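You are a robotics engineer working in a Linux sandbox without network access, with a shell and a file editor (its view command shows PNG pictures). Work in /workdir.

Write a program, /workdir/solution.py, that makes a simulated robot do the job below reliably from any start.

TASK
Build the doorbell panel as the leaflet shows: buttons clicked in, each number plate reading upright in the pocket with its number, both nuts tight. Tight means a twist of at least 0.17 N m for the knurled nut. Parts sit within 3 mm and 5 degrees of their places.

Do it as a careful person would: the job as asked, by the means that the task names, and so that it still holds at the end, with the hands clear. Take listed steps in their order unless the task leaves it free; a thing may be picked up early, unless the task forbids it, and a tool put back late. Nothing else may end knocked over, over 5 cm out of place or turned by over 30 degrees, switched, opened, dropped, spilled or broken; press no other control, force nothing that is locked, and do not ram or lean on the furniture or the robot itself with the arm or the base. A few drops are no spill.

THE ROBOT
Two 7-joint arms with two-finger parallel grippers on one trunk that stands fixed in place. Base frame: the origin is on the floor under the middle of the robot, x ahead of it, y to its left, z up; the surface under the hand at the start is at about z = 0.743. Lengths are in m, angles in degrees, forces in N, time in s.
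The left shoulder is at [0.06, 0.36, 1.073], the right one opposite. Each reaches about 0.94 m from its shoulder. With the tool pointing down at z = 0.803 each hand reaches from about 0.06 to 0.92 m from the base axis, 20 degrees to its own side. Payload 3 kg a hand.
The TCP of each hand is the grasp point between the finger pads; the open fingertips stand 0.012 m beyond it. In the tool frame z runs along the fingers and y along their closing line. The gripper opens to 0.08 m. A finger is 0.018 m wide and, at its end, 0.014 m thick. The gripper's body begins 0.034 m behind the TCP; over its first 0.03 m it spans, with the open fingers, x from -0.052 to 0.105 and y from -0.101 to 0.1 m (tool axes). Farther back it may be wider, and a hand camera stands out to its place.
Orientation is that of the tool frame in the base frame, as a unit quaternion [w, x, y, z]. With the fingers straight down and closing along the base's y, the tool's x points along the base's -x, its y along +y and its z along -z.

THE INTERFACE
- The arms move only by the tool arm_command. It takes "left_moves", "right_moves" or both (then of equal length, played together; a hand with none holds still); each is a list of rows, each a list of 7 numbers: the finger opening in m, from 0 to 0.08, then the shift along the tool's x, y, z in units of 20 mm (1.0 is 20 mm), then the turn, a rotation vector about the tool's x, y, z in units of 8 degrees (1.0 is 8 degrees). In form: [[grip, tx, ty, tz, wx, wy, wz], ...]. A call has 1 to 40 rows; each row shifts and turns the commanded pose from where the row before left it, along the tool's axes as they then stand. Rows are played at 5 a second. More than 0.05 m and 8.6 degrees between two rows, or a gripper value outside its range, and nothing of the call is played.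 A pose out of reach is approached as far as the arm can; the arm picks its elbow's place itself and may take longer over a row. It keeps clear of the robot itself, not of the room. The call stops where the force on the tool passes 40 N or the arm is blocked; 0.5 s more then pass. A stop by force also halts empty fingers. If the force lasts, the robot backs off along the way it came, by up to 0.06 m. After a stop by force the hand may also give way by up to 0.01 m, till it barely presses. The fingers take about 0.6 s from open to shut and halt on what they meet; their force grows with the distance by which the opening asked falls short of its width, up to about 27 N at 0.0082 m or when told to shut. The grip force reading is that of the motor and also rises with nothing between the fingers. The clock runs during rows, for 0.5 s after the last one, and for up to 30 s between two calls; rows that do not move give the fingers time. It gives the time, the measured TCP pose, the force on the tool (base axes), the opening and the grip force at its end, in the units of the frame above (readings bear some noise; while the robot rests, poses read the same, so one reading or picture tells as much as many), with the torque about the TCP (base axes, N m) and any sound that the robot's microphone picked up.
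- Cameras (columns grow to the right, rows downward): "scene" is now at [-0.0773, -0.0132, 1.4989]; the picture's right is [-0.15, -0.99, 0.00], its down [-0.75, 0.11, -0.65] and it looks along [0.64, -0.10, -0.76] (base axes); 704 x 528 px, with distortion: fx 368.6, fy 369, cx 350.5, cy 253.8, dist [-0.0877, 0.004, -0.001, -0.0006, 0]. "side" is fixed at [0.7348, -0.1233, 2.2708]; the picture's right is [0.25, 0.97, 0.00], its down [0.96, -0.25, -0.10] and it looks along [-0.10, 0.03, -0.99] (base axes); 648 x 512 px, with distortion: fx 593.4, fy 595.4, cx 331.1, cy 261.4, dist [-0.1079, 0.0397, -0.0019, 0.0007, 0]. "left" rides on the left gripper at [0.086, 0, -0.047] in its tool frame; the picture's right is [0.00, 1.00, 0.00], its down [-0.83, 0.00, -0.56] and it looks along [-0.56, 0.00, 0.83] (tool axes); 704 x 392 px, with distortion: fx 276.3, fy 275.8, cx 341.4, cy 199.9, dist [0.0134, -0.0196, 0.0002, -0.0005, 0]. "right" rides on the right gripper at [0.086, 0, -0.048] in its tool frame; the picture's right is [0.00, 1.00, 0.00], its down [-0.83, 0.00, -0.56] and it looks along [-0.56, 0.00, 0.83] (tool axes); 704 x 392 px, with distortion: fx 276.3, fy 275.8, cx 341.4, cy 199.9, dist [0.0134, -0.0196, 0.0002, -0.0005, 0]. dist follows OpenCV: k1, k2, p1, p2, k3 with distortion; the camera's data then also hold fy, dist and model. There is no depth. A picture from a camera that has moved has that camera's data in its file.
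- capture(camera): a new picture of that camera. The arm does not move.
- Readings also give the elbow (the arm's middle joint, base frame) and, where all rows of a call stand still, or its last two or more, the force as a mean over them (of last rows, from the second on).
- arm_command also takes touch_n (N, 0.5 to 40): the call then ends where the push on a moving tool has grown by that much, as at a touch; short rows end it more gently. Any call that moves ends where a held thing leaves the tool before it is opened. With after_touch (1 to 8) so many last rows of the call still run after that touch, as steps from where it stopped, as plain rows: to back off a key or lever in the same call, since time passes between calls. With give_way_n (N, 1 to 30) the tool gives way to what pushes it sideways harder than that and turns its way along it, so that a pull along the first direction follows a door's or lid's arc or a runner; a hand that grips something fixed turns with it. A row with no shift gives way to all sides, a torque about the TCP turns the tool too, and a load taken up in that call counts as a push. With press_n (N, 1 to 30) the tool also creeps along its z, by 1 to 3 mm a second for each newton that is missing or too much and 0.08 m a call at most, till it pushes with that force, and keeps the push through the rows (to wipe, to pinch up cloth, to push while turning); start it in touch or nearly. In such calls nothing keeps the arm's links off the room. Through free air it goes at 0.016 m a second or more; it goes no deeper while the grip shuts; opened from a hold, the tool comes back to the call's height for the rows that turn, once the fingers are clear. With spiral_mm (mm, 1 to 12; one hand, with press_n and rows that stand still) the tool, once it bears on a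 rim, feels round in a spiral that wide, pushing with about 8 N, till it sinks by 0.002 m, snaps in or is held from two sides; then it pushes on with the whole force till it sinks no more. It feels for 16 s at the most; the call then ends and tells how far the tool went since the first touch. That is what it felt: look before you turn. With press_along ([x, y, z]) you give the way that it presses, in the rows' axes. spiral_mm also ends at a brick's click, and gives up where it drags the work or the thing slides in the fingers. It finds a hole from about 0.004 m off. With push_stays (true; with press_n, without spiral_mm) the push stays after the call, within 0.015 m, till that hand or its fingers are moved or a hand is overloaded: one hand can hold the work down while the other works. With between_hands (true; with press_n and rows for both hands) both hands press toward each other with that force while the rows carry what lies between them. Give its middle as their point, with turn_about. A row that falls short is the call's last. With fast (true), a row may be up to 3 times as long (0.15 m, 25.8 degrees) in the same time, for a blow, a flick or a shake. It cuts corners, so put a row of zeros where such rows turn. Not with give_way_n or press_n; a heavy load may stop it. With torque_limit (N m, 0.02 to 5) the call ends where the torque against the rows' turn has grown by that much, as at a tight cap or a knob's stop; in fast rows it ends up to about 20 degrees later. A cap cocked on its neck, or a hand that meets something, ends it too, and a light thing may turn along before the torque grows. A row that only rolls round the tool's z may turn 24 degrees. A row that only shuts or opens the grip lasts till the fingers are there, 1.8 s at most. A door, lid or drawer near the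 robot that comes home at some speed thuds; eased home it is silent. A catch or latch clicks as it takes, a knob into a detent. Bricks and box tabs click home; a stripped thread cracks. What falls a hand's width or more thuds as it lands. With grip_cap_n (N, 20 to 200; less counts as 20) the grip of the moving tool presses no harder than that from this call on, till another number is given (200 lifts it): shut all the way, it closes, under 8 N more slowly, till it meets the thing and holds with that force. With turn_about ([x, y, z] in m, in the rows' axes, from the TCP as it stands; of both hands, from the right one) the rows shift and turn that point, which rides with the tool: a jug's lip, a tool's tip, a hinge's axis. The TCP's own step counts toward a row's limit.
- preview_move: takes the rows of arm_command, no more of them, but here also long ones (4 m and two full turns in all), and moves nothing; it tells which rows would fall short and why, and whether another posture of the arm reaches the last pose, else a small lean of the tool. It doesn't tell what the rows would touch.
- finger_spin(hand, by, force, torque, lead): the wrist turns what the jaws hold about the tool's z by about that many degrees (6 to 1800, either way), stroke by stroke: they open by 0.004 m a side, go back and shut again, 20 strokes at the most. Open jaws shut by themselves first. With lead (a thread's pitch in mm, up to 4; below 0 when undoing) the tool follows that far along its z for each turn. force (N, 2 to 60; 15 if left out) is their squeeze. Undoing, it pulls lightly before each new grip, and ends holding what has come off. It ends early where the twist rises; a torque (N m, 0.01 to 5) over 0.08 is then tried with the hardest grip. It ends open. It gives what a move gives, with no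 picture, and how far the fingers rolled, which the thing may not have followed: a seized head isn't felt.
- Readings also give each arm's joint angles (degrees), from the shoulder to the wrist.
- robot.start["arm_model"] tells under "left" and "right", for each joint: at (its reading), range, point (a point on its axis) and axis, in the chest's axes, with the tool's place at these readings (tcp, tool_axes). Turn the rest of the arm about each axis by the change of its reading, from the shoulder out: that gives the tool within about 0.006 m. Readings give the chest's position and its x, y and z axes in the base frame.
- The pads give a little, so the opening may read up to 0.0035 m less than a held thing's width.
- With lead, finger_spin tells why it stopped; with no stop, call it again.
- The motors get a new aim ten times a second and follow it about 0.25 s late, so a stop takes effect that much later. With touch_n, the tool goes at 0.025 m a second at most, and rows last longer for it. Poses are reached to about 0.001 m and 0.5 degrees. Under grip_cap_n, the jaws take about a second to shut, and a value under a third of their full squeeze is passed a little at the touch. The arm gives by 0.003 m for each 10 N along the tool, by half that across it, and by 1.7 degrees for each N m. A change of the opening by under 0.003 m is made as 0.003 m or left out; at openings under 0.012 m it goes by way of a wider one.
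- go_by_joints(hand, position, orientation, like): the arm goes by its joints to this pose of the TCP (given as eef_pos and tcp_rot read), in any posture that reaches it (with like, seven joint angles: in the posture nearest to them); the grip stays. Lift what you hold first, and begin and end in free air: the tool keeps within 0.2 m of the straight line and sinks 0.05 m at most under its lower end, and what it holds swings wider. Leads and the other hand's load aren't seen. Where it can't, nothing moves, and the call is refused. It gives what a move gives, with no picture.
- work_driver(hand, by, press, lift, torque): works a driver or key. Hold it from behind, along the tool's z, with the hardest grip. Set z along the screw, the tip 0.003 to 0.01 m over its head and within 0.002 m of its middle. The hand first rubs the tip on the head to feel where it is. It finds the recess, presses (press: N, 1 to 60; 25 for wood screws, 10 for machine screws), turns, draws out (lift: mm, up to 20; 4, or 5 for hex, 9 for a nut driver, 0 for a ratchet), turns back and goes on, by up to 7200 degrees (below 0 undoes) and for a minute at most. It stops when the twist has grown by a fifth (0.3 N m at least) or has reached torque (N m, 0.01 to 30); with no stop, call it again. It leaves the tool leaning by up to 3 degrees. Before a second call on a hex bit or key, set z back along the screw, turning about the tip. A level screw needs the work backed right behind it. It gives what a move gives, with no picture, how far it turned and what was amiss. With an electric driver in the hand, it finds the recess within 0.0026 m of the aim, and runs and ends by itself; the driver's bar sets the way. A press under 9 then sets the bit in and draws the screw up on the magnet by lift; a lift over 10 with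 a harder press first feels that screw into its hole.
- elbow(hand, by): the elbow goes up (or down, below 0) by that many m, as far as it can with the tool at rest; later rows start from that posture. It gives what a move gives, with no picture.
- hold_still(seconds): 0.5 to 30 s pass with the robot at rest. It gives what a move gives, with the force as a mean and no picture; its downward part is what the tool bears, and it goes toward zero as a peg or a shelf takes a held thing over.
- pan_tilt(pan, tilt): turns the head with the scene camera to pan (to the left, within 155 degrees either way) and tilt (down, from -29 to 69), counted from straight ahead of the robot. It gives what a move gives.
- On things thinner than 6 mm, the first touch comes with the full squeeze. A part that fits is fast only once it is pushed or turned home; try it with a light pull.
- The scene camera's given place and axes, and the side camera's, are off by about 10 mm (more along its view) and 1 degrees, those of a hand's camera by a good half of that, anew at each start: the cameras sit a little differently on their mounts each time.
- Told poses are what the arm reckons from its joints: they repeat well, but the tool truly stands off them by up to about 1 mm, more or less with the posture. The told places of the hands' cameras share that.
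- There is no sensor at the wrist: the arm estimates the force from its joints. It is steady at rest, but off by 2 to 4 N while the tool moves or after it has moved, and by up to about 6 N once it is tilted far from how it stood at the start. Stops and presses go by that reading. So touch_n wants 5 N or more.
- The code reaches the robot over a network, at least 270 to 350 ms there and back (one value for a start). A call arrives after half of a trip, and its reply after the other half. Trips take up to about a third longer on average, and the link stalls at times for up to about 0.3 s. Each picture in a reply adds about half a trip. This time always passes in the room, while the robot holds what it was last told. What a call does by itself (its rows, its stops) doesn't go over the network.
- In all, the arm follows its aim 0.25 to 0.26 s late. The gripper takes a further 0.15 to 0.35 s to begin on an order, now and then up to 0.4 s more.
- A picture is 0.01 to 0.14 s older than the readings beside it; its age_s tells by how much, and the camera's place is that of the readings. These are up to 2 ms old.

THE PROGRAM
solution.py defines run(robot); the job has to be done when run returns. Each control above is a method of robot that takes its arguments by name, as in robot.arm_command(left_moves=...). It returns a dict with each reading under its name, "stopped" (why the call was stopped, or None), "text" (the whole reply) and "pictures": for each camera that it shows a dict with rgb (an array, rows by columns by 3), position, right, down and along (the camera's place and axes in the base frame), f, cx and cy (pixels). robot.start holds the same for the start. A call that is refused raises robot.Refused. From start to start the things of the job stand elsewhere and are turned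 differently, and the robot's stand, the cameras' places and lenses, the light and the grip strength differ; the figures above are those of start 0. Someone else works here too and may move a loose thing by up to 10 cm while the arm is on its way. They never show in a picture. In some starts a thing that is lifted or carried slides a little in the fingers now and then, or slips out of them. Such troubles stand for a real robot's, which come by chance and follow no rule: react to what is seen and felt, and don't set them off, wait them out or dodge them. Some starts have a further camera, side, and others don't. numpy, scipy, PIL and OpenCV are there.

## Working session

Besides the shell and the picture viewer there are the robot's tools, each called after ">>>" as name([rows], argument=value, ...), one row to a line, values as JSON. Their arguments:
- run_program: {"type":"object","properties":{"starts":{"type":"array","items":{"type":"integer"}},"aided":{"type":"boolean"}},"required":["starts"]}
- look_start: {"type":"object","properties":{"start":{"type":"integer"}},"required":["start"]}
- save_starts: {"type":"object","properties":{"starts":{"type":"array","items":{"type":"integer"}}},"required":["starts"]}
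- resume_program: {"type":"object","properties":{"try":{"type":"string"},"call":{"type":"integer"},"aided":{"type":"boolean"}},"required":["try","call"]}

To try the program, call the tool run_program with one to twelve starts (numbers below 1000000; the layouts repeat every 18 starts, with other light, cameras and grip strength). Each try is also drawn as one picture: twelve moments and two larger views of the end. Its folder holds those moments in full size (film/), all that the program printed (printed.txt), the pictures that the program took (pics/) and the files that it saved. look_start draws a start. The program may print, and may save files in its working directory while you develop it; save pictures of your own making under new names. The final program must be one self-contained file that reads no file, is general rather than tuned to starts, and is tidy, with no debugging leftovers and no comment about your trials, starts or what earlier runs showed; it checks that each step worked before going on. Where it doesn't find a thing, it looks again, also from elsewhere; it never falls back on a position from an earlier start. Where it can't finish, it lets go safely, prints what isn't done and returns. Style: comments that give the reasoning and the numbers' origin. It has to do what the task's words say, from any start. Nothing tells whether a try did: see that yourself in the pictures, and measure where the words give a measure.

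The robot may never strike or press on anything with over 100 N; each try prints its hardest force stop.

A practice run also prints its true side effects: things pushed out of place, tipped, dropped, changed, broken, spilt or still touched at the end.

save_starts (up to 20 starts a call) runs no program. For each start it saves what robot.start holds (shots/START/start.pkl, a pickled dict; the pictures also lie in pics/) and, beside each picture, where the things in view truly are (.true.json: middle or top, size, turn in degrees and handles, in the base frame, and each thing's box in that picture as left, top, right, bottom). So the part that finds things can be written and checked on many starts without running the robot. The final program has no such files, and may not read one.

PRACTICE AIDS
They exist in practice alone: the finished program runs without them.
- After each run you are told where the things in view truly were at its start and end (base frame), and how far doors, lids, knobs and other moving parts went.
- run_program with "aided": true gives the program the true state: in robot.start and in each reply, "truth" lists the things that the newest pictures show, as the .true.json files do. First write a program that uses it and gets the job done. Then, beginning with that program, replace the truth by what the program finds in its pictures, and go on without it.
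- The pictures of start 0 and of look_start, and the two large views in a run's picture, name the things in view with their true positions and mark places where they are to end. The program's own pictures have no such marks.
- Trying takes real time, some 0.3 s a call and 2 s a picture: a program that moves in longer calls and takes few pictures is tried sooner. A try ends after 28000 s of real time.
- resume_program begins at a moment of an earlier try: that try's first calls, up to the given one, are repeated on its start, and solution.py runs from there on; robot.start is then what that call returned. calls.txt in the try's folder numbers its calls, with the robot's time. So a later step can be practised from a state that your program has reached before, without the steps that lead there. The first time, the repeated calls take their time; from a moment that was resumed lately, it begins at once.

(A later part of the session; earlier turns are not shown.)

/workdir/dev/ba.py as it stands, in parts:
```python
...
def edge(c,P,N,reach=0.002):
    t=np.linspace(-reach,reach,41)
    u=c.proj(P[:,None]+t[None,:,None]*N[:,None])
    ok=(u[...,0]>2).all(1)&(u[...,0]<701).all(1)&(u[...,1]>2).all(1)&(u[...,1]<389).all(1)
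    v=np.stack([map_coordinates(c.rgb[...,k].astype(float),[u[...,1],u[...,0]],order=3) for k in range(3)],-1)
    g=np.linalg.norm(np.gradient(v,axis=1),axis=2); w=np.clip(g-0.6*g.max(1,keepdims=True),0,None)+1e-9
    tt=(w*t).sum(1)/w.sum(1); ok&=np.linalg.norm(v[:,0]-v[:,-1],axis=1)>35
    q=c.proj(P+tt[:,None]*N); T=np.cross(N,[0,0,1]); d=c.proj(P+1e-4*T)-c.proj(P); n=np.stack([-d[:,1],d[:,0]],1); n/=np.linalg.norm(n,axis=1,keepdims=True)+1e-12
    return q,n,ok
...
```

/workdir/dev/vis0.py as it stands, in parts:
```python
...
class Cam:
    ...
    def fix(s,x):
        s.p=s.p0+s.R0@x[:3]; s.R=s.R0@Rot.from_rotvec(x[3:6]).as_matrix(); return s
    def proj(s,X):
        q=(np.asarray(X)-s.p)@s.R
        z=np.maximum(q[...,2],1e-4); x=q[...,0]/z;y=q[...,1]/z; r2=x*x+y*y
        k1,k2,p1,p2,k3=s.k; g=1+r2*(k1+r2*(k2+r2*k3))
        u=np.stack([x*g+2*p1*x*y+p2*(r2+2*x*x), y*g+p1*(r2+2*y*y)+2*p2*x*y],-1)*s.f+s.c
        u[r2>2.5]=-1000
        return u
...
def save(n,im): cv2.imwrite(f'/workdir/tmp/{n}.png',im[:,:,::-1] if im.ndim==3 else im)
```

View /workdir/tmp/a.png

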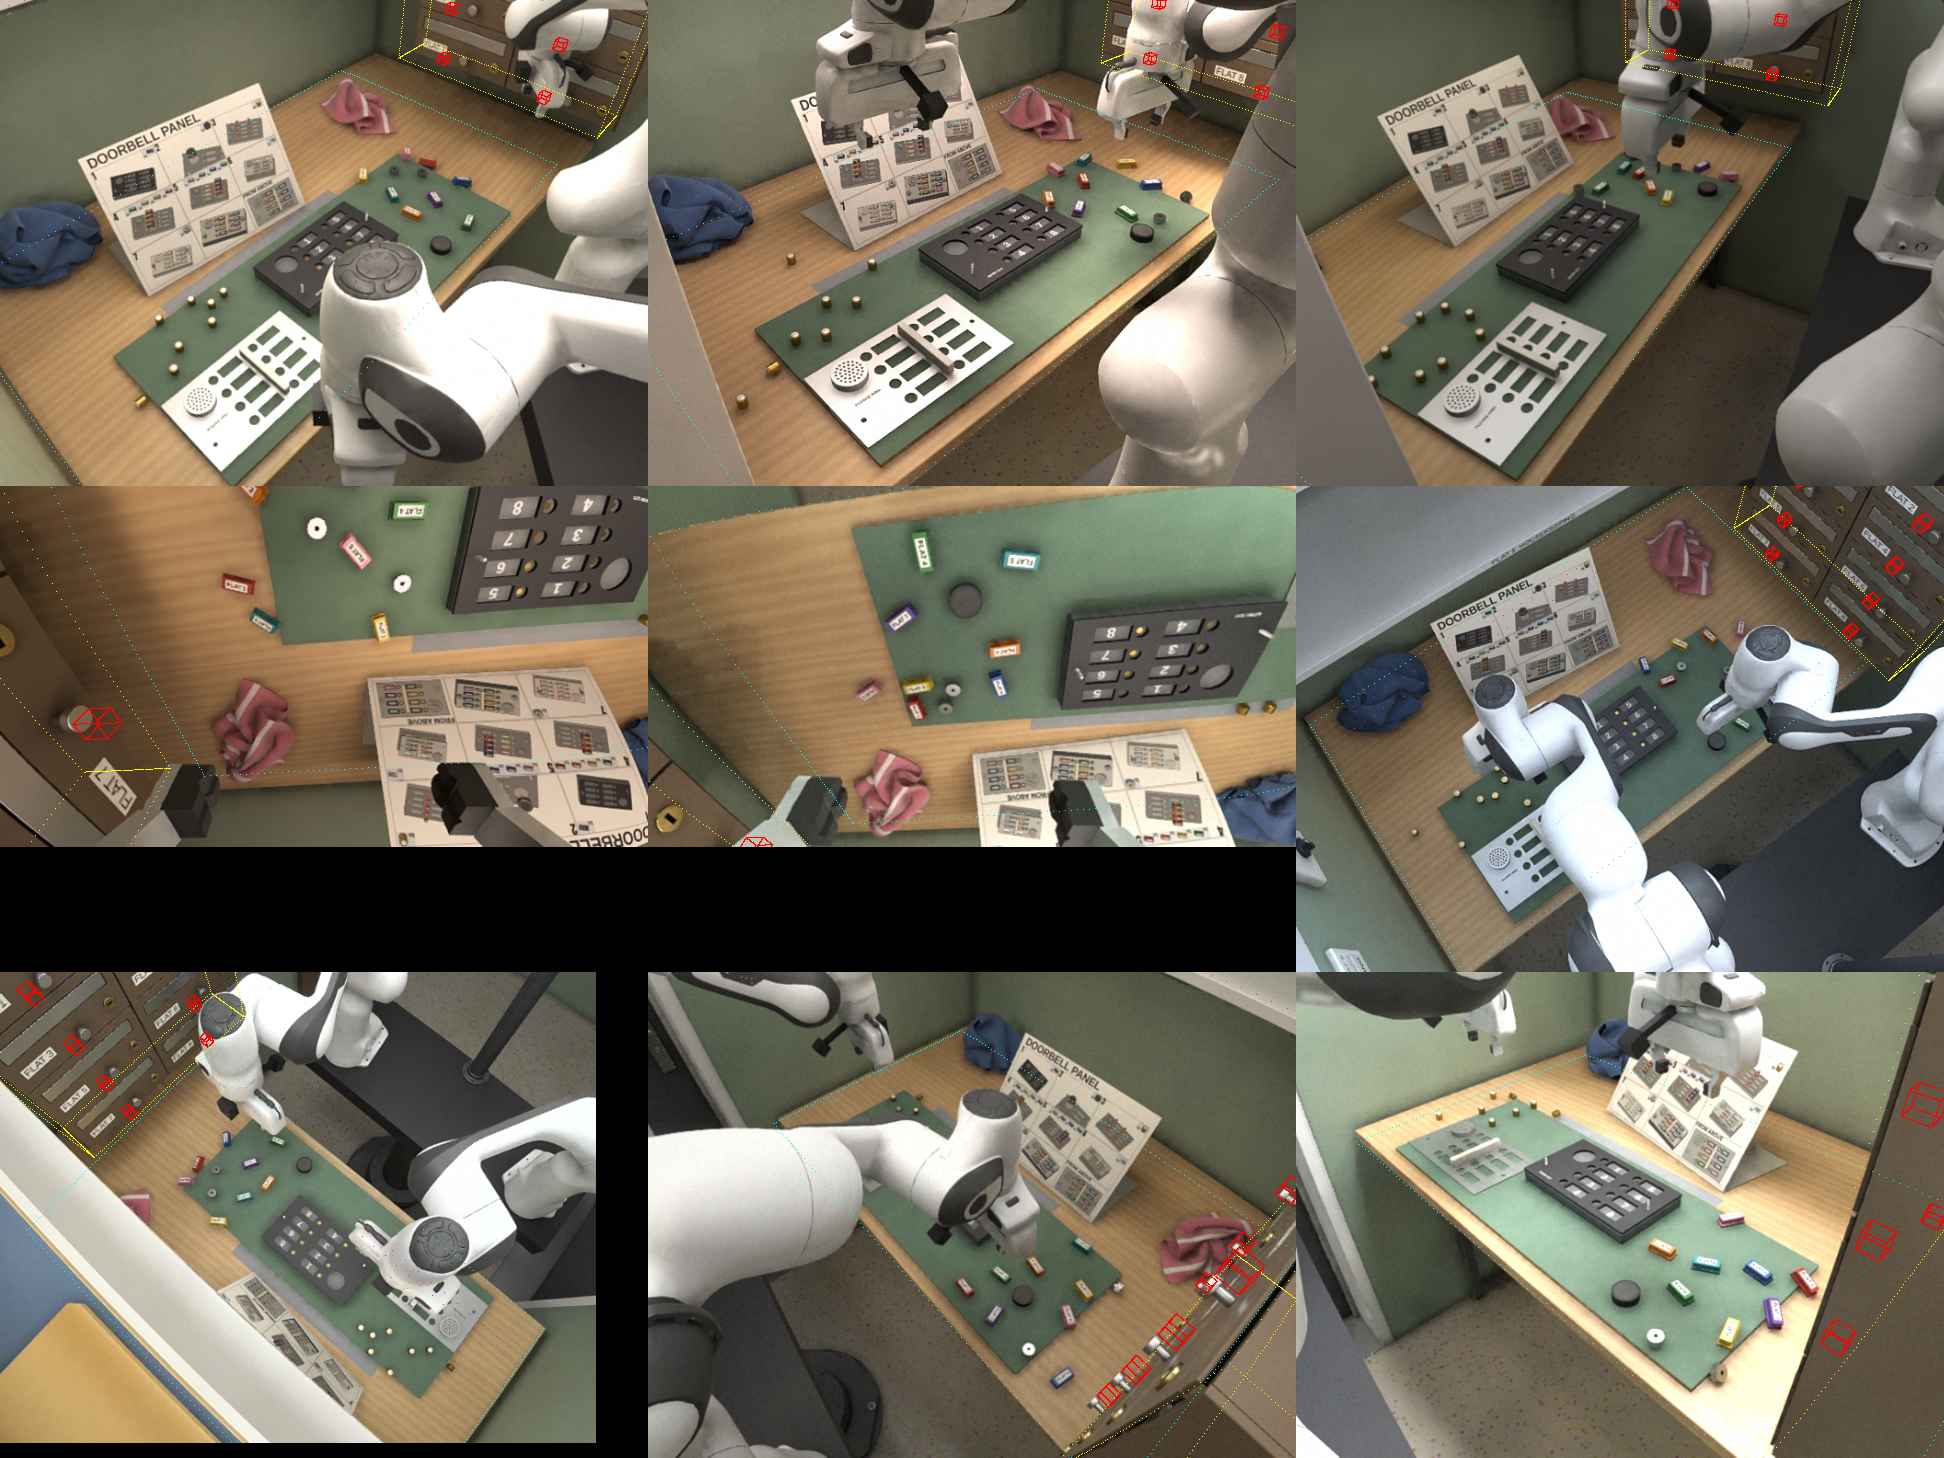

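```bash
cd /workdir/dev && sed -e 's/map_coordinates(c.rgb\[...,k\].astype(float)/map_coordinates(500*(c.rgb[...,k]\/255.)**2.2/' -e 's/>35/>25/' -e "s#ba.pkl#ba_lin.pkl#" ba.py > ba_lin.py && python3 ba_lin.py | grep size
cat > fing.py <<'EOF'
from vis0 import *
import pickle,itertools
out=pickle.load(open('/workdir/tmp/ba.pkl','rb'))
t=[]
for st,names in((0,('033','038')),(36,None)):
  s=pickle.load(open(f'/workdir/shots/{st}/start.pkl','rb')); p=s['pictures']['right']
  Rt=np.array(s['arm_model']['right']['tool_axes']).T; pt=np.array(s['right_eef_pos'])
  Rc=np.array([p['right'],p['down'],p['along']]).T; print(Rt.T@(p['position']-pt),(Rt.T@Rc).round(4))
  p=s['pictures']['left'];Rl=np.array(s['arm_model']['left']['tool_axes']).T;print('left',Rl.T@(p['position']-s['left_eef_pos']),(Rl.T@np.array([p['right'],p['down'],p['along']]).T).round(4));p=s['pictures']['right']
  fs=sorted(glob.glob(f'/workdir/runs/008_start{st}/pics/*right.png'))
  for f,g in((fs[1],.08),(fs[14],.02)):
    c=Cam(f); c.p0=Rt.T@(p['position']-pt); c.R0=Rt.T@Rc; c.fix(out[st][0])
    im=cv2.resize(np.clip(c.rgb*1.5,0,255).astype(np.uint8),None,fx=3,fy=3,interpolation=cv2.INTER_CUBIC)
    for sg in(1,-1):
      for x in(.009,-.009):
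        P=np.array([[x,sg*(g/2+y),z] for y,z in[(0,-.008),(0,.012),(.014,.012),(.014,-.008),(.026,-.034),(.018,-.034),(.008,-.008),(0,-.008)]])
        cv2.polylines(im,[((c.proj(P)+.5)*3).astype(np.int32)],False,(255,255,0) if x>0 else (255,0,0))
    t.append(im[270*3:,60*3:640*3])
save('a',np.vstack(t))
EOF
python3 fing.py
```

```text
0 cam [-4.85 -0.95 -1.42] [-1.43  0.44  0.46] pan [ 0.6117 -0.1102  0.783 ] -94.91 size 279.80583267257344 159.98219774243216
36 cam [ 0.56 -1.41  5.83] [-0.2   0.59 -0.37] pan [ 0.6115 -0.1108  0.7838] -94.64 size 279.88072790081526 159.9621649959679
54 cam [-4.49  0.89 -0.42] [ 0.26  0.26 -0.73] pan [ 0.6115 -0.1104  0.7827] -94.19 size 280.5759703733747 160.29621883269522
[ 0.08670959  0.00012407 -0.0481827 ] [[-3.000e-04 -8.262e-01 -5.635e-01]
 [ 1.000e+00 -3.000e-04 -2.000e-04]
 [-1.000e-04 -5.635e-01  8.262e-01]]
left [ 0.08587649  0.00011871 -0.04694302] [[ 1.000e-04 -8.263e-01 -5.634e-01]
 [ 1.000e+00  0.000e+00  2.000e-04]
 [-3.000e-04 -5.634e-01  8.263e-01]]
[ 0.08628506  0.00037296 -0.04792646] [[-1.300e-03 -8.277e-01 -5.611e-01]
 [ 1.000e+00 -7.000e-04 -1.100e-03]
 [ 5.000e-04 -5.612e-01  8.277e-01]]
left [ 0.08584352  0.00033176 -0.04748488] [[-1.500e-03 -8.277e-01 -5.614e-01]
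 [ 1.000e+00 -9.000e-04 -1.300e-03]
 [ 7.000e-04 -5.613e-01  8.277e-01]]
```

View /workdir/tmp/a.png

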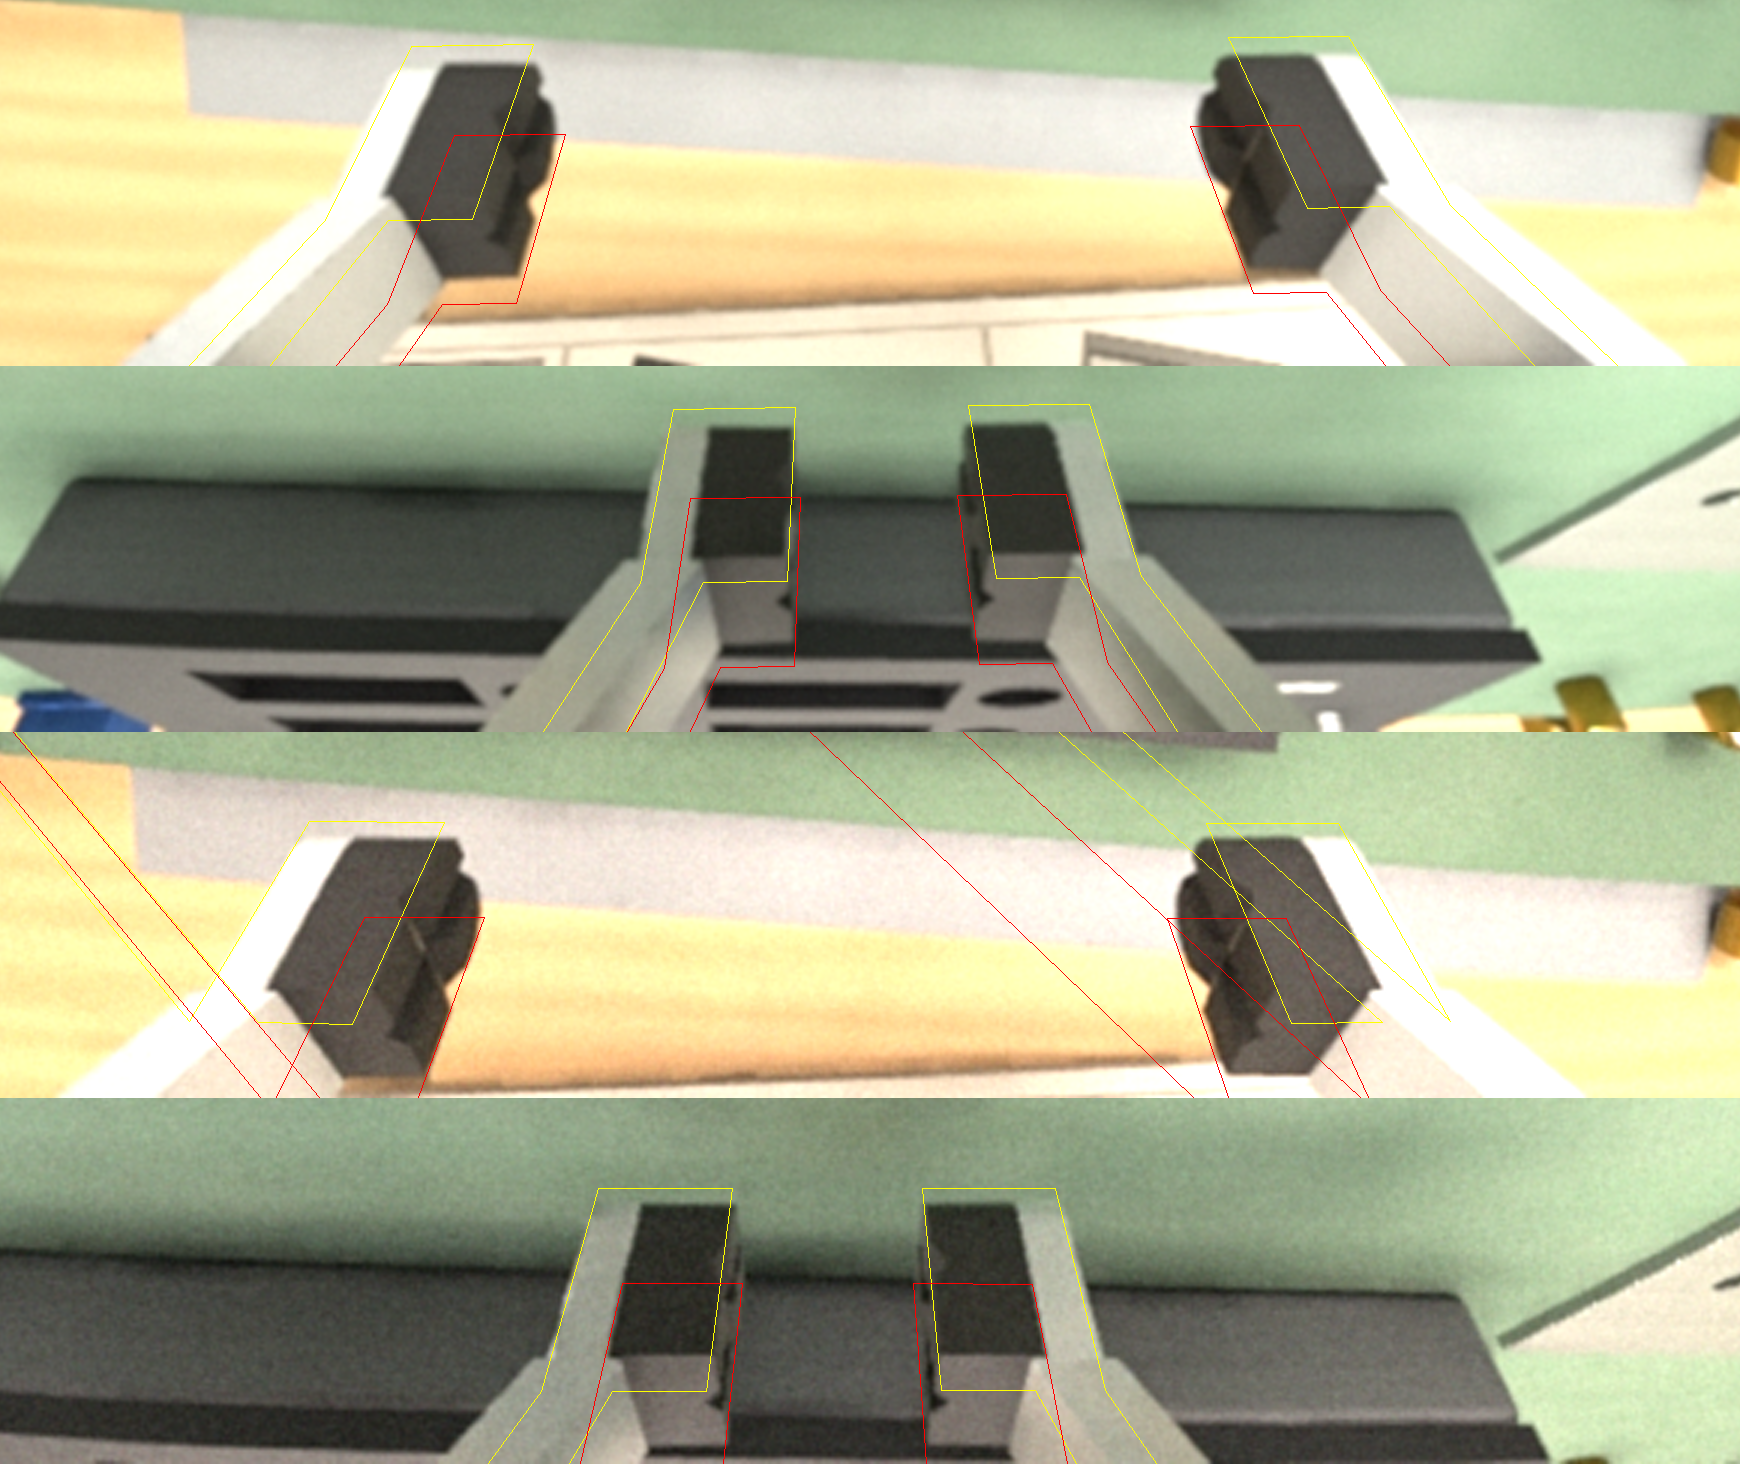

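```bash
mkdir -p /workdir/src && cd /workdir/src && cat > 10_geometry.py <<'EOF'
"""Builds the doorbell panel in the leaflet's order: speaker, eight buttons, number
plates 1-4 and 5-8, face plate, two knurled nuts.

The back panel is fixed to the bench, so everything is planned in its frame: the origin
is the middle of its top, x runs to the right as its digits read, y away from the
reader, z up. The panel also serves as the target on which each hand camera is
calibrated. Parts are found by fitting their edges to the hand cameras' pictures. A part
that can't go straight to its place (tipped over, or out of the placing arm's reach) is
first set down on the mat, as often as it takes to right it.

Lengths are in m, angles in degrees, forces in N, unless a name or comment says otherwise.
"""
import itertools

import cv2
import numpy as np
from scipy.optimize import least_squares
from scipy.spatial.transform import Rotation

MM = 0.001
X, Y, Z = np.eye(3)

# ---- The kit and the bench, measured by triangulation in calibrated hand pictures. ----
PANEL_HALF = np.array([140, 80]) * MM
ROWS = np.array([54, 18, -18, -54]) * MM
SOCKETS = np.array([[x * MM, y] for x in (-46, 47) for y in ROWS])
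POCKETS = np.array([[x * MM, y] for x in (-8, 85) for y in ROWS])  # numbered 1 to 8
SPEAKER_WELL = np.array([-106, 38]) * MM
STUDS = np.array([[-120, -38], [126, 0]]) * MM
STUD_TOP = 22 * MM
FLOOR = -6 * MM  # of sockets, pockets and the well
MAT_Z, BENCH_Z = -30 * MM, -39 * MM
MAT = np.array([[-0.440, -0.210], [0.420, 0.130]])  # lower and upper corner
TAPE = np.array([[-0.310, 0.130], [0.190, 0.170]])
BENCH = np.array([[-0.600, -0.240], [0.780, 0.520]])
# Centroid of each printed digit from the middle of its pocket.
DIGIT_OFFSETS = np.array([[-0.27, -0.62], [-0.04, -0.20], [0.38, -0.06], [0.33, -0.21],
                          [-0.18, 0.18], [-0.45, -0.13], [-0.11, 1.62], [-0.22, 0.04]]) * MM
DIGITS = np.c_[POCKETS + DIGIT_OFFSETS, np.full(8, -5.5 * MM)]
# The bench's height is told as about 0.743 m; this only seeds the search for the panel.
PANEL_HEIGHT_GUESS = 0.743 - BENCH_Z

# ---- The gripper, from the robot's description. ----
TIP = 12 * MM  # fingertips beyond the TCP
FINGER_HALF_WIDTH, FINGER_THICKNESS = 9 * MM, 14 * MM
OPEN = 80 * MM


class Trouble(Exception):
    """A step didn't work out; the caller looks again and retries."""


# ======================================================================================
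# Poses: 4 x 4 matrices, singly or stacked
# ======================================================================================

def pose(place=(0, 0, 0), axes=np.eye(3)):
    place, axes = np.asarray(place, float), np.asarray(axes, float)
    result = np.zeros(np.broadcast_shapes(place.shape[:-1], axes.shape[:-2]) + (4, 4))
    result[..., :3, :3], result[..., :3, 3], result[..., 3, 3] = axes, place, 1
    return result


def shift(x=0.0, y=0.0, z=0.0):
    return pose(np.stack(np.broadcast_arrays(x, y, z), -1))


def turn(axis, degrees):
    vector = np.radians(degrees)[..., None] * np.asarray(axis, float)
    matrix = Rotation.from_rotvec(vector.reshape(-1, 3)).as_matrix()
    return pose(axes=matrix.reshape(vector.shape + (3,)))


def inverse(frame):
    axes = np.swapaxes(frame[..., :3, :3], -1, -2)
    return pose(-(axes @ frame[..., :3, 3:])[..., 0], axes)


def rotated(frame, vectors):
    return np.asarray(vectors) @ np.swapaxes(frame[..., :3, :3], -1, -2)


def placed(frame, points):
    """Points (n x 3) given in the frame, in the frame's parent."""
    return rotated(frame, points) + frame[..., None, :3, 3]


def rotation_vector(frame):
    """In radians."""
    matrix = frame[..., :3, :3]
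    return Rotation.from_matrix(matrix.reshape(-1, 3, 3)).as_rotvec().reshape(matrix.shape[:-1])


def difference(start, end):
    """Shift and rotation vector (radians), both in the parent's axes, from start to end."""
    return np.concatenate([end[..., :3, 3] - start[..., :3, 3],
                           rotation_vector(end @ inverse(start))], -1)


def nudged(frame, step):
    """The frame shifted and turned about its own origin: the reverse of difference()."""
    spin = turn(step[..., 3:], np.degrees(1.0))
    return pose(frame[..., :3, 3] + step[..., :3], (spin @ frame)[..., :3, :3])


def length(vectors):
    return np.sqrt(np.einsum("...i,...i", vectors, vectors))


def unit(vectors):
    return vectors / (length(vectors)[..., None] + 1e-12)


def apart(a, b):
    """Distance and angle between two poses."""
    step = difference(a, b)
    return length(step[..., :3]), np.degrees(length(step[..., 3:]))


def angle_between(a, b):
    return np.degrees(np.arccos(np.clip(np.sum(unit(a) * unit(b), -1), -1, 1)))


def wrapped(degrees):
    return (degrees + 180) % 360 - 180


# Fingers straight down, closing along the panel's x, the camera on the reader's side.
DOWN = pose(axes=np.array([-Y, -X, -Z]).T)


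def aim(place, yaw=0.0, pitch=0.0, roll=0.0):
    """A tool pose. Pitch turns about the closing line and raises the camera."""
    return pose(place) @ turn(Z, yaw) @ DOWN @ turn(Y, pitch) @ turn(X, roll)


def grid(*values):
    """Every combination of the values, as one flat array for each."""
    return [v.ravel() for v in np.meshgrid(*values, indexing="ij")]


def inside(points, corners, margin=0.0):
    x, y = points[..., 0], points[..., 1]
    return ((x >= corners[0][0] - margin) & (x <= corners[1][0] + margin)
            & (y >= corners[0][1] - margin) & (y <= corners[1][1] + margin))


def box_distance(points, low, high):
    """Signed distance from a box that is aligned with the axes."""
    excess = np.maximum(np.asarray(low) - points, points - np.asarray(high))
    deepest = np.maximum(np.maximum(excess[..., 0], excess[..., 1]), excess[..., 2])
    return length(np.maximum(excess, 0)) + np.minimum(deepest, 0)


def box_corners(low, high):
    return np.array(list(itertools.product(*zip(low, high))))


EOF
sed -i 's/SPEAKER_WELL = np.array(\[-106, 38\])/SPEAKER_WELL = np.array([-88, 38])/' 10_geometry.py
cat > 20_view.py <<'EOF'
# ======================================================================================
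# Pictures
# ======================================================================================

def sample(image, pixels, interpolation=cv2.INTER_LINEAR):
    """The image's values at an array of pixel positions of any shape."""
    flat = pixels.reshape(-1, 2).astype(np.float32)
    count = len(flat)
    block = np.zeros((count // 1024 + 1, 1024, 2), np.float32)  # remap limits each side
    block.reshape(-1, 2)[:count] = flat
    values = cv2.remap(image, block, None, interpolation, borderMode=cv2.BORDER_CONSTANT)
    return values.reshape(-1, *image.shape[2:])[:count].reshape(pixels.shape[:-1] + image.shape[2:])


def plane(low, high, step, z=0.0):
    """A level raster of points: rows run along y, columns along x."""
    x, y = np.meshgrid(np.arange(low[0], high[0] + step / 2, step),
                       np.arange(low[1], high[1] + step / 2, step))
    return np.stack([x, y, np.full_like(x, z)], -1)


def finger_blocks(gap):
    """Corners (tool frame) of each finger's pad and of the slanted stem behind it."""
    pad = [(0, TIP), (FINGER_THICKNESS, TIP), (0, -7 * MM), (FINGER_THICKNESS, -7 * MM)]
    stem = [(9 * MM, -5 * MM), (16 * MM, -5 * MM), (16 * MM, -24 * MM), (27 * MM, -24 * MM)]
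    return [np.array([[x, side * (gap / 2 + y), z] for y, z in outline
                      for x in (-FINGER_HALF_WIDTH, FINGER_HALF_WIDTH)])
            for side in (-1, 1) for outline in (pad, stem)]


class View:
    """One picture and the camera that took it."""

    def __init__(self, picture):
        self.rgb = np.asarray(picture["rgb"], np.uint8)
        axes = np.array([picture["right"], picture["down"], picture["along"]]).T
        self.told = pose(picture["position"], Rotation.from_matrix(axes).as_matrix())
        self.camera = self.told
        self.focal = np.array([picture["f"], picture.get("fy", picture["f"])])
        self.centre = np.array([picture["cx"], picture["cy"]]) - 0.5  # told from the corner
        self.zoom = 1.0
        self.distortion = np.array(picture.get("dist", np.zeros(5)), float)
        self.tool = self.joints = self.gap = None  # known for a hand's picture
        self._usable = self._slopes = None

    @property
    def eye(self):
        return self.camera[:3, 3]

    def project(self, points):
        local = (points - self.eye) @ self.camera[:3, :3]
        depth = np.maximum(local[..., 2], 1e-4)
        x, y = local[..., 0] / depth, local[..., 1] / depth
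        # The lens model folds back beyond the picture's corners, so it is frozen there.
        r2 = np.minimum(x * x + y * y, 2.6)
        k1, k2, p1, p2, k3 = self.distortion
        gain = 1 + r2 * (k1 + r2 * (k2 + r2 * k3)) + np.clip(2 * (p1 * y + p2 * x), -0.1, 0.1)
        return (np.stack([x * gain + p2 * r2, y * gain + p1 * r2], -1)
                * (self.focal * self.zoom) + self.centre)

    def rays(self, pixels):
        wanted = (pixels - self.centre) / (self.focal * self.zoom)
        flat = cv2.undistortPoints(wanted.reshape(-1, 1, 2), np.eye(3), self.distortion)
        flat = flat.reshape(pixels.shape)
        return unit(rotated(self.camera, np.concatenate([flat, np.ones_like(flat[..., :1])], -1)))

    def on_level(self, rays, z):
        """Where the rays meet the level z."""
        return self.eye + rays * ((z - self.eye[2]) / np.minimum(rays[..., 2], -1e-3))[..., None]

    @property
    def usable(self):
        """Mask of the pixels that show neither the border nor the hand's own fingers."""
        if self._usable is None:
            self._usable = np.zeros(self.rgb.shape[:2], np.uint8)
            self._usable[3:-3, 3:-3] = 1
            if self.tool is not None:
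                for block in finger_blocks(self.gap):
                    self.paint(self._usable, placed(self.tool, block), 0, margin=3)
        return self._usable

    def paint(self, mask, points, value, margin=0):
        """Fills the outline of a convex body in a mask."""
        pixels = np.clip(self.project(points), -3000, 3000)
        hull = cv2.convexHull(np.round(pixels).astype(np.int32))
        cv2.fillConvexPoly(mask, hull, value)
        if margin:
            cv2.polylines(mask, [hull], True, value, 2 * margin)

    def sees(self, points):
        return sample(self.usable, self.project(points), cv2.INTER_NEAREST) > 0

    def colours(self, points):
        return sample(self.rgb, self.project(points)).astype(np.float32)

    @property
    def slopes(self):
        """Gradients of log colour across and down, which don't depend on the light."""
        if self._slopes is None:
            logs = np.log(cv2.GaussianBlur(self.rgb.astype(np.float32), (0, 0), 0.8) + 20)
            self._slopes = [cv2.Sobel(logs, cv2.CV_32F, dx, 1 - dx, scale=1 / 8) for dx in (1, 0)]
        return self._slopes

    def across(self, points, tangents):
        """Pixels of points on edges, and the unit normals of those edges in the picture."""
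        pixels = self.project(points)
        along = unit(self.project(points + 0.2 * MM * tangents) - pixels)
        return pixels, np.stack([-along[..., 1], along[..., 0]], -1)

    def contrast(self, pixels, normals):
        """The colour gradient along the normals, less what runs across them."""
        gx, gy = (sample(g, pixels) for g in self.slopes)
        nx, ny = normals[..., :1].astype(np.float32), normals[..., 1:].astype(np.float32)
        return np.maximum(length(gx * nx + gy * ny) - length(gx * ny - gy * nx), 0)

    def snap(self, pixels, normals, reach):
        """Moves expected edge pixels along their normals onto the nearest strong edge.

        Returns the new pixels and their contrast.
        """
        steps = np.arange(-reach - 0.5, reach + 0.6, 0.5)
        line = pixels[:, None] + steps[:, None] * normals[:, None]
        strength = self.contrast(line, normals[:, None])
        peaks = (strength[:, 1:-1] >= strength[:, :-2]) & (strength[:, 1:-1] > strength[:, 2:])
        strength, steps = strength[:, 1:-1] * peaks, steps[1:-1]
        best = np.argmax(np.sqrt(strength) * np.exp(-(steps / reach) ** 2), 1)
        # The lens blurs in linear light: only there is the steepest point the true edge.
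        near = steps[best][:, None] + np.arange(-2.0, 2.1, 0.25)
        line = pixels[:, None] + near[..., None] * normals[:, None]
        light = sample(self.rgb.astype(np.float32), line, cv2.INTER_CUBIC) ** 2
        slope = length(light[:, 2:] - light[:, :-2])
        weight = np.maximum(slope - 0.7 * slope.max(1, keepdims=True), 0) + 1e-6
        offset = np.sum(weight * near[:, 1:-1], 1) / weight.sum(1)
        return pixels + offset[:, None] * normals, strength[np.arange(len(best)), best]


# ======================================================================================
# Finding the back panel, and calibrating a hand on it
# ======================================================================================

PANEL_RIM = 20 * MM  # of mat around the panel that is part of its template


def panel_template(step):
    """Brightness and greenness of the empty panel, seen from above."""
    points = plane(-PANEL_HALF - PANEL_RIM, PANEL_HALF + PANEL_RIM, step)
    on_mat = ~inside(points, [-PANEL_HALF, PANEL_HALF])
    bright = 0.45 * on_mat + 0.45 * (length(points[..., :2] - SPEAKER_WELL) < 23 * MM)
    for pocket, socket in zip(POCKETS, SOCKETS):
        for half, gain in (((23 * MM, 11 * MM), 0.4), ((4 * MM, 7 * MM), 0.45)):
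            bright += gain * inside(points, [pocket - half, pocket + half])
        bright += 0.5 * (length(points[..., :2] - socket) < 4 * MM)
    return cv2.GaussianBlur(np.dstack([bright, 0.45 * on_mat]).astype(np.float32), (0, 0), 1)


def match_panel(view, frame, reach, yaws, step):
    """Best match of the panel's template within reach of the frame's origin: score, pose."""
    template = panel_template(step)
    points = placed(frame, plane((-reach, -reach), (reach, reach), step))
    seen = view.sees(points)
    if not seen.any():
        return 0.0, frame
    logs = np.log(view.colours(points) + 10)
    green = np.clip(2 * logs[..., 1] - logs[..., 0] - logs[..., 2], 0, 0.6)
    picture = np.dstack([logs.mean(2), green])
    blank = np.median(picture[seen], 0)
    picture[~seen] = blank
    middle = (len(picture) - 1) / 2
    best = 0.0, frame
    for yaw in yaws:
        spin = cv2.getRotationMatrix2D((middle, middle), float(yaw), 1)
        level = cv2.warpAffine(picture, spin, picture.shape[:2], borderValue=blank.tolist())
        scores = cv2.matchTemplate(level, template, cv2.TM_CCOEFF_NORMED)
        # A blank area correlates with anything, so half the template's contrast is asked.
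        power = cv2.matchTemplate(level, template, cv2.TM_CCOEFF)
        scores[power < 0.4 * template.var((0, 1)).sum() * template[..., 0].size] = 0
        _, score, _, corner = cv2.minMaxLoc(scores)
        if score > best[0]:
            x, y = (np.array(corner) - middle) * step + PANEL_HALF + PANEL_RIM
            best = score, frame @ turn(Z, yaw) @ shift(x, y)
    return best


def find_digits(view, panel):
    """Numbers and pixels of the centroids of the pockets' digits that the view shows."""
    window = plane((-9 * MM, -10 * MM), (9 * MM, 10 * MM), 0.25 * MM)
    numbers, pixels = [], []
    for number, centre in enumerate(DIGITS):
        for _ in range(4):
            points = placed(panel, centre + window)
            grey = view.colours(points).min(2)
            dark, light = np.percentile(grey, [35, 97])
            ink = np.clip(2 * (grey - dark) / (light - dark + 1e-6) - 0.5, 0, 1) + 1e-9
            centre = centre + np.tensordot(ink, window, 2) / ink.sum()
        cut_off = max(ink[[0, -1]].max(), ink[:, [0, -1]].max()) > 0.3
        # The pocket's rim hides part of a digit that is seen too much aslant.
        sight = rotated(inverse(panel), view.eye - points[0, 0])
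        steep = abs(sight[0]) < 2.5 * sight[2] and abs(sight[1]) < 0.75 * sight[2]
        if light > 1.3 * dark and steep and not cut_off and view.sees(points).all():
            numbers.append(number)
            pixels.append(view.project(placed(panel, centre[None]))[0])
    return numbers, np.reshape(pixels, (-1, 2))


def find_outline(view, panel):
    """Points on the panel's top edges that stand against the mat: points, pixels, normals."""
    share = np.linspace(-0.9, 0.9, 8)
    outward = np.repeat([X, -X, Y, -Y], len(share), 0)
    tangents = np.cross(Z, outward)
    points = (outward + np.tile(share, 4)[:, None] * tangents) * [*PANEL_HALF, 0]
    there = placed(panel, points)
    pixels, normals = view.across(there, rotated(panel, tangents))
    pixels, contrast = view.snap(pixels, normals, 4)
    wall_hidden = np.sum((view.eye - there) * rotated(panel, outward), 1) < -10 * MM
    good = view.sees(there) & wall_hidden & (contrast > 0.04)
    return points[good], pixels[good], normals[good]


EOF
cat > 40_arm.py <<'EOF'
# ======================================================================================
# The room and the arms
# ======================================================================================

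# Furniture as boxes (low corner, high corner). The walls and the letter boxes (with their
# knobs) stand 8 mm and more proud of where the pictures put them.
FURNITURE = [
    ((*BENCH[0], BENCH_Z - 0.06), (*BENCH[1], BENCH_Z)),
    ((*MAT[0], BENCH_Z - 0.01), (*MAT[1], MAT_Z)),
    ((*-PANEL_HALF, MAT_Z - 0.01), (*PANEL_HALF, 0.0)),
    ((0.565, -0.340, 0.135), (1.0, 0.230, 0.750)),  # letter boxes
    ((0.546, 0.045, 0.180), (1.0, 0.090, 0.620)),  # their two columns of knobs
    ((0.546, -0.222, 0.180), (1.0, -0.177, 0.620)),
    ((0.740, -2.0, -1.0), (1.5, 1.0, 2.0)),  # right wall
    ((-1.5, -2.0, -1.0), (-0.610, 1.0, 2.0)),  # left wall
    ((-1.5, -2.0, -1.0), (-0.585, -0.290, 2.0)),  # its door frame
    ((-1.5, -0.600, 0.200), (-0.540, -0.360, 0.360)),  # the door's handle
    ((-1.5, -0.290, 0.420), (-0.570, 0.100, 0.800)),  # switches on the left wall
    ((-1.0, 0.180, 0.580), (1.0, 1.0, 2.0)),  # shelf
] + [((*stud - 3 * MM, -0.01), (*stud + 3 * MM, STUD_TOP)) for stud in STUDS]

LEAFLET_SIZE = np.array([0.400, 0.290])
LEAFLET_LEAN = 20  # back from upright


class Room:
    """What the arms must keep clear of, apart from the parts."""

    def __init__(self):
        # Till it has been seen, the leaflet is taken to fill all the space behind the tape.
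        self.leaflet = None

    def clearance(self, points):
        nearest = np.full(points.shape[:-1], 1.0)
        flat = points.reshape(-1, 3)
        first, last = flat.min(0) - 0.15, flat.max(0) + 0.15
        for low, high in FURNITURE:
            if np.all(last > low) and np.all(first < high):
                nearest = np.minimum(nearest, box_distance(points, low, high))
        width, height = LEAFLET_SIZE
        frame, half = self.leaflet, width / 2 + 10 * MM
        if frame is None:
            frame, half = shift(y=TAPE[1, 1]) @ turn(X, -LEAFLET_LEAN), 0.35
        local = placed(inverse(frame), points)
        return np.minimum(nearest, box_distance(local, (-half, -8 * MM, -0.05),
                                                (half, 0.15, height + 10 * MM)))


def finger_points(gap):
    """Points (tool frame) on the pads and the lower stems, close enough to catch a stud."""
    x, y, z = grid(np.linspace(-1, 1, 4) * FINGER_HALF_WIDTH,
                   np.linspace(0, FINGER_THICKNESS, 3), [TIP, 3 * MM, -6 * MM])
    stem_x, back = grid(np.linspace(-1, 1, 3) * 10 * MM, [0.4, 1.0])
    x, z = np.r_[x, stem_x], np.r_[z, -6 * MM - 22 * MM * back]
    y = np.r_[y, 16 * MM + 12 * MM * back] + gap / 2
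    return np.r_[np.c_[x, y, z], np.c_[x, -y, z]]


def hand_spheres():
    """Spheres (x, y, z, radius in the tool frame) that cover gripper, camera and wrist."""
    body = [(x, y, z, 0.014) for x in (-0.020, 0.020) for y in np.linspace(-0.09, 0.09, 9)
            for z in (-0.046, -0.072, -0.098)]
    bulge = [(-0.043, y, -0.043, 0.012) for y in np.linspace(-0.09, 0.09, 7)]
    camera = [(x, y, z, 0.012) for x in (0.075, 0.097) for y in (-0.012, 0.012)
              for z in (-0.042, -0.066)] + [(0.060, 0, -0.085, 0.018)]
    wrist = [(0, 0, z, 0.050) for z in (-0.135, -0.170, -0.207, -0.245)]
    return np.array(body + bulge + camera + wrist + [(-0.060, 0, -0.125, 0.032)])


HAND_SPHERES = hand_spheres()


class Kinematics:
    """One arm's joints, after the robot's own description of them. Base frame."""

    LIMIT_MARGIN = np.array([8, 6, 8, 28, 8, 8, 10])  # the elbow is straight at 27 degrees

    def __init__(self, start, side):
        model = start["arm_model"][side]
        chest = pose(start["chest position"], np.array(start["chest axes"]).T)
        self.at, self.range = np.array(model["at"]), np.array(model["range"])
        self.points = placed(chest, model["point"])
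        self.axes = unit(rotated(chest, model["axis"]))
        tool_axes = Rotation.from_matrix(np.array(model["tool_axes"]).T).as_matrix()
        self.tool = chest @ pose(model["tcp"], tool_axes)
        self.twists = np.zeros((7, 4, 4))
        self.twists[:, :3, :3] = np.cross(np.eye(3), self.axes[:, None])
        self.twists[:, :3, 3] = np.cross(self.points, self.axes)
        # Spheres on the links: the joint they follow, the centre, the radius. The forearm
        # meets the wrist 0.08 m to one side; both sides are covered.
        upper, elbow, wrist = self.points[2], self.points[3], self.points[4]
        inward = self.axes[5] * (1 if side == "right" else -1)
        self.links = ([(2, upper, 0.07), (4, wrist, 0.058), (4, wrist + 0.08 * inward, 0.055)]
                      + [(3, elbow + s * self.axes[3], 0.065) for s in (-0.055, 0.055)]
                      + [(4, wrist + s * (elbow - wrist) + 0.04 * inward, 0.075) for s in (0.3, 0.6)])

    def chain(self, joints):
        """How each link has moved from the described posture: 7 poses for each posture."""
        angles = np.radians(joints - self.at)[..., None, None]
        steps = np.eye(4) + np.sin(angles) * self.twists + (1 - np.cos(angles)) * (self.twists @ self.twists)
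        for i in range(1, 7):
            steps[..., i, :, :] = steps[..., i - 1, :, :] @ steps[..., i, :, :]
        return steps

    def forward(self, joints):
        """The tool's pose and its Jacobian (6 x 7, for radians)."""
        chain = self.chain(joints)
        tool = chain[..., 6, :, :] @ self.tool
        axes = np.einsum("...jab,jb->...ja", chain[..., :3, :3], self.axes)
        points = np.einsum("...jab,jb->...ja", chain[..., :3, :3], self.points) + chain[..., :3, 3]
        levers = np.cross(axes, tool[..., None, :3, 3] - points)
        return tool, np.swapaxes(np.concatenate([levers, axes], -1), -1, -2)

    def solve(self, goals):
        """Joint angles with the elbow up for a stack of tool poses, and which are in reach."""
        out = goals[:, :3, 3] - 0.2 * goals[:, :3, 2] - self.points[0]
        joints = np.tile([0.0, 10, 0, 115, 0, 55, 0], (len(goals), 1))
        joints[:, 0] = np.degrees(np.arctan2(out[:, 1], out[:, 0])) * self.axes[0, 2]
        local = inverse(self.forward(joints)[0]) @ goals
        roll = np.arctan2(local[:, 1, 0] - local[:, 0, 1], local[:, 0, 0] + local[:, 1, 1])
        joints[:, 6] = np.degrees(roll) * np.sign(self.axes[6] @ self.tool[:3, 2])
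        moving = [0, 1, 3, 4, 5, 6]  # the third joint stays at zero, which keeps the elbow up
        for _ in range(14):
            tool, jacobian = self.forward(joints)
            spin = 0.5 * np.cross(tool[:, :3, :3], goals[:, :3, :3], axis=1).sum(2)
            error = np.concatenate([goals[:, :3, 3] - tool[:, :3, 3], spin], 1)
            across = np.swapaxes(jacobian[:, :, moving], 1, 2)
            normal = across @ jacobian[:, :, moving] + 2e-4 * np.eye(6)
            step = np.degrees(np.linalg.solve(normal, across @ error[..., None])[..., 0])
            joints[:, moving] += step / np.maximum(1, np.abs(step).max(1, keepdims=True) / 25)
        middle = self.range.mean(1)
        joints = middle + wrapped(joints - middle)
        margin = np.minimum(joints - self.range[:, 0] - self.LIMIT_MARGIN,
                            self.range[:, 1] - joints - np.minimum(self.LIMIT_MARGIN, 10))
        return joints, (length(error) < 1e-3) & (margin.min(1) > 0)

    def spheres(self, joints):
        """Centres and radii of spheres that cover the arm and the hand without its fingers."""
        chain = self.chain(joints)
        links = [placed(chain[..., joint, :, :], centre[None]) for joint, centre, _ in self.links]
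        hand = placed(chain[..., 6, :, :] @ self.tool, HAND_SPHERES[:, :3])
        return (np.concatenate(links + [hand], -2),
                np.r_[[radius for _, _, radius in self.links], HAND_SPHERES[:, 3]])


EOF
cd /workdir; cat > dev/t_panel.py <<'EOF'
import pickle,os,sys,time
for f in('10_geometry','20_view','40_arm'): exec(open(f'/workdir/src/{f}.py').read())
sys.path.insert(0,'/workdir/dev'); from room2 import frame as fr
good=[];bad=[];miss=[]
for s in sorted(map(int,os.listdir('/workdir/shots')))[::2]+[13,67,85,103]:
    d=pickle.load(open(f'/workdir/shots/{s}/start.pkl','rb')); o,R=fr(s); T=pose(o,R); r=[]
    t=time.time()
    for n,p in d['pictures'].items():
        sc,P=match_panel(View(p),shift(0.45,0,PANEL_HEIGHT_GUESS)@turn(Z,-90),0.95,np.arange(-90,91,6),0.005)
        dd,a=apart(P,T); (good if dd<.06 and a<10 else bad).append(sc); r.append((round(sc,2),n,round(dd*1e3),round(a)))
    r.sort(reverse=True); 
    if r[1][0]<.65 or r[0][2]>40: print(s,r,round(time.time()-t,1))
print('good',np.percentile(good,[0,5,25,50,100]).round(2),'bad',np.sort(bad).round(2))
k=Kinematics(d,'left'); g=pose(d['left_eef_pos'],np.diag([-1.,1,-1])); print(k.solve(g[None]),d['left_joint angles'])
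k=Kinematics(d,'right'); g=pose(d['right_eef_pos'],np.diag([-1.,1,-1])); print(k.solve(g[None]),d['right_joint angles'])
t=time.time(); q,ok=k.solve(g@turn(Z,np.linspace(-180,180,1000))@turn(Y,30)); print(time.time()-t,ok.mean()); c,r=k.spheres(q); Room().clearance(c); print(time.time()-t)
EOF
python3 dev/t_panel.py
```

```text
2 [(0.73, 'left', 12, 1), (0.6, 'right', 26, 1), (0.31, 'side', 344, 7), (0.3, 'scene', 412, 53)] 3.2
4 [(0.59, 'side', 20, 3), (0.56, 'right', 13, 3), (0.53, 'left', 10, 3), (0.32, 'scene', 95, 9)] 3.2
10 [(0.72, 'left', 17, 1), (0.54, 'right', 17, 1), (0.53, 'scene', 7, 1), (0.4, 'side', 600, 49)] 3.2
12 [(0.53, 'right', 18, 4), (0.49, 'left', 16, 2), (0.33, 'side', 52, 38), (0.31, 'scene', 282, 74)] 3.2
22 [(0.68, 'left', 9, 3), (0.57, 'right', 13, 3), (0.36, 'side', 20, 3), (0.34, 'scene', 441, 51)] 3.2
28 [(0.72, 'left', 4, 1), (0.61, 'right', 23, 1), (0.57, 'scene', 23, 1), (0.53, 'side', 20, 1)] 3.1
30 [(0.66, 'right', 20, 4), (0.63, 'left', 12, 2), (0.61, 'side', 39, 2), (0.32, 'scene', 17, 2)] 3.1
32 [(0.63, 'right', 17, 1), (0.58, 'side', 10, 1), (0.57, 'left', 11, 1), (0.33, 'scene', 663, 73)] 3.2
40 [(0.61, 'left', 14, 3), (0.49, 'side', 20, 3), (0.32, 'right', 769, 63), (0.3, 'scene', 506, 3)] 3.2
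42 [(0.65, 'right', 23, 1), (0.5, 'left', 9, 1), (0.39, 'scene', 586, 79), (0.29, 'side', 554, 61)] 3.1
44 [(0.63, 'right', 28, 1), (0.53, 'left', 13, 1), (0.41, 'side', 605, 25), (0.36, 'scene', 8, 1)] 3.2
48 [(0.75, 'right', 18, 2), (0.61, 'left', 16, 2), (0.44, 'side', 584, 50), (0.42, 'scene', 87, 4)] 3.1
50 [(0.82, 'side', 21, 1), (0.63, 'left', 8, 1), (0.59, 'right', 12, 1), (0.28, 'scene', 397, 71)] 3.1
54 [(0.82, 'side', 12, 1), (0.59, 'right', 8, 1), (0.54, 'left', 20, 1), (0.33, 'scene', 627, 1)] 3.1
58 [(0.66, 'right', 20, 3), (0.61, 'left', 9, 3), (0.46, 'scene', 24, 3), (0.41, 'side', 616, 3)] 3.1
62 [(0.64, 'scene', 34, 1), (0.58, 'left', 8, 1), (0.5, 'right', 6, 5), (0.38, 'side', 29, 5)] 3.2
66 [(0.6, 'right', 11, 2), (0.5, 'side', 11, 2), (0.49, 'scene', 7, 2), (0.41, 'left', 12, 4)] 3.2
68 [(0.73, 'side', 12, 1), (0.61, 'scene', 14, 1), (0.58, 'right', 7, 1), (0.58, 'left', 5, 1)] 3.2
70 [(0.62, 'right', 17, 1), (0.54, 'left', 10, 1), (0.38, 'scene', 567, 77), (0.33, 'side', 400, 23)] 3.2
74 [(0.64, 'left', 13, 1), (0.62, 'right', 20, 1), (0.61, 'scene', 40, 1), (0.57, 'side', 14, 1)] 3.2
76 [(0.66, 'right', 28, 3), (0.63, 'left', 10, 3), (0.58, 'scene', 33, 3), (0.55, 'side', 7, 3)] 3.1
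78 [(0.68, 'scene', 12, 1), (0.64, 'left', 2, 1), (0.62, 'right', 32, 1), (0.28, 'side', 448, 1)] 3.1
80 [(0.76, 'side', 23, 1), (0.64, 'left', 11, 1), (0.58, 'right', 34, 5), (0.5, 'scene', 12, 5)] 3.2
84 [(0.66, 'side', 5, 2), (0.62, 'right', 20, 4), (0.49, 'scene', 13, 2), (0.43, 'left', 14, 2)] 3.3
103 [(0.72, 'right', 6, 1), (0.4, 'scene', 27, 1), (0.38, 'side', 712, 1), (0.36, 'left', 775, 13)] 3.2
1000 [(0.74, 'side', 17, 1), (0.58, 'right', 20, 1), (0.56, 'left', 12, 1), (0.3, 'scene', 804, 71)] 3.2
99999 [(0.74, 'side', 18, 0), (0.62, 'scene', 10, 0), (0.62, 'left', 11, 0), (0.54, 'right', 21, 0)] 3.2
13 [(0.68, 'side', 24, 1), (0.5, 'scene', 24, 1), (0.42, 'right', 57, 1), (0.41, 'left', 1182, 5)] 3.2
67 [(0.62, 'right', 12, 1), (0.6, 'scene', 53, 1), (0.44, 'left', 538, 85), (0.32, 'side', 583, 37)] 3.2
85 [(0.69, 'side', 15, 1), (0.55, 'scene', 30, 1), (0.38, 'right', 278, 23), (0.37, 'left', 747, 5)] 3.2
103 [(0.72, 'right', 6, 1), (0.4, 'scene', 27, 1), (0.38, 'side', 712, 1), (0.36, 'left', 775, 13)] 3.2
good [0.32 0.41 0.56 0.62 0.82] bad [0.28 0.28 0.28 0.29 0.3  0.3  0.3  0.3  0.31 0.31 0.32 0.32 0.32 0.32
 0.33 0.33 0.33 0.33 0.33 0.33 0.34 0.34 0.35 0.36 0.36 0.36 0.37 0.37
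 0.38 0.38 0.38 0.38 0.38 0.39 0.39 0.4  0.4  0.41 0.41 0.41 0.41 0.42
 0.42 0.44 0.44]
(array([[ 3.43103092e+01,  3.23691971e+01,  0.00000000e+00,
         8.10820227e+01, -5.36377611e-04,  6.65518664e+01,
         3.43158678e+01]]), array([ True])) [30.0, 32.5, 5.6, 80.9, -3.3, 66.7, 36.1]
(array([[-2.15361008e+01, -2.85277998e+01,  0.00000000e+00,
         1.50976438e+02,  5.13739182e-03,  5.75498523e+01,
        -2.15297061e+01]]), array([ True])) [-22.2, -28.5, 0.6, 150.9, 0.3, 57.6, -21.8]
0.04833984375 0.764
0.05858421325683594
```

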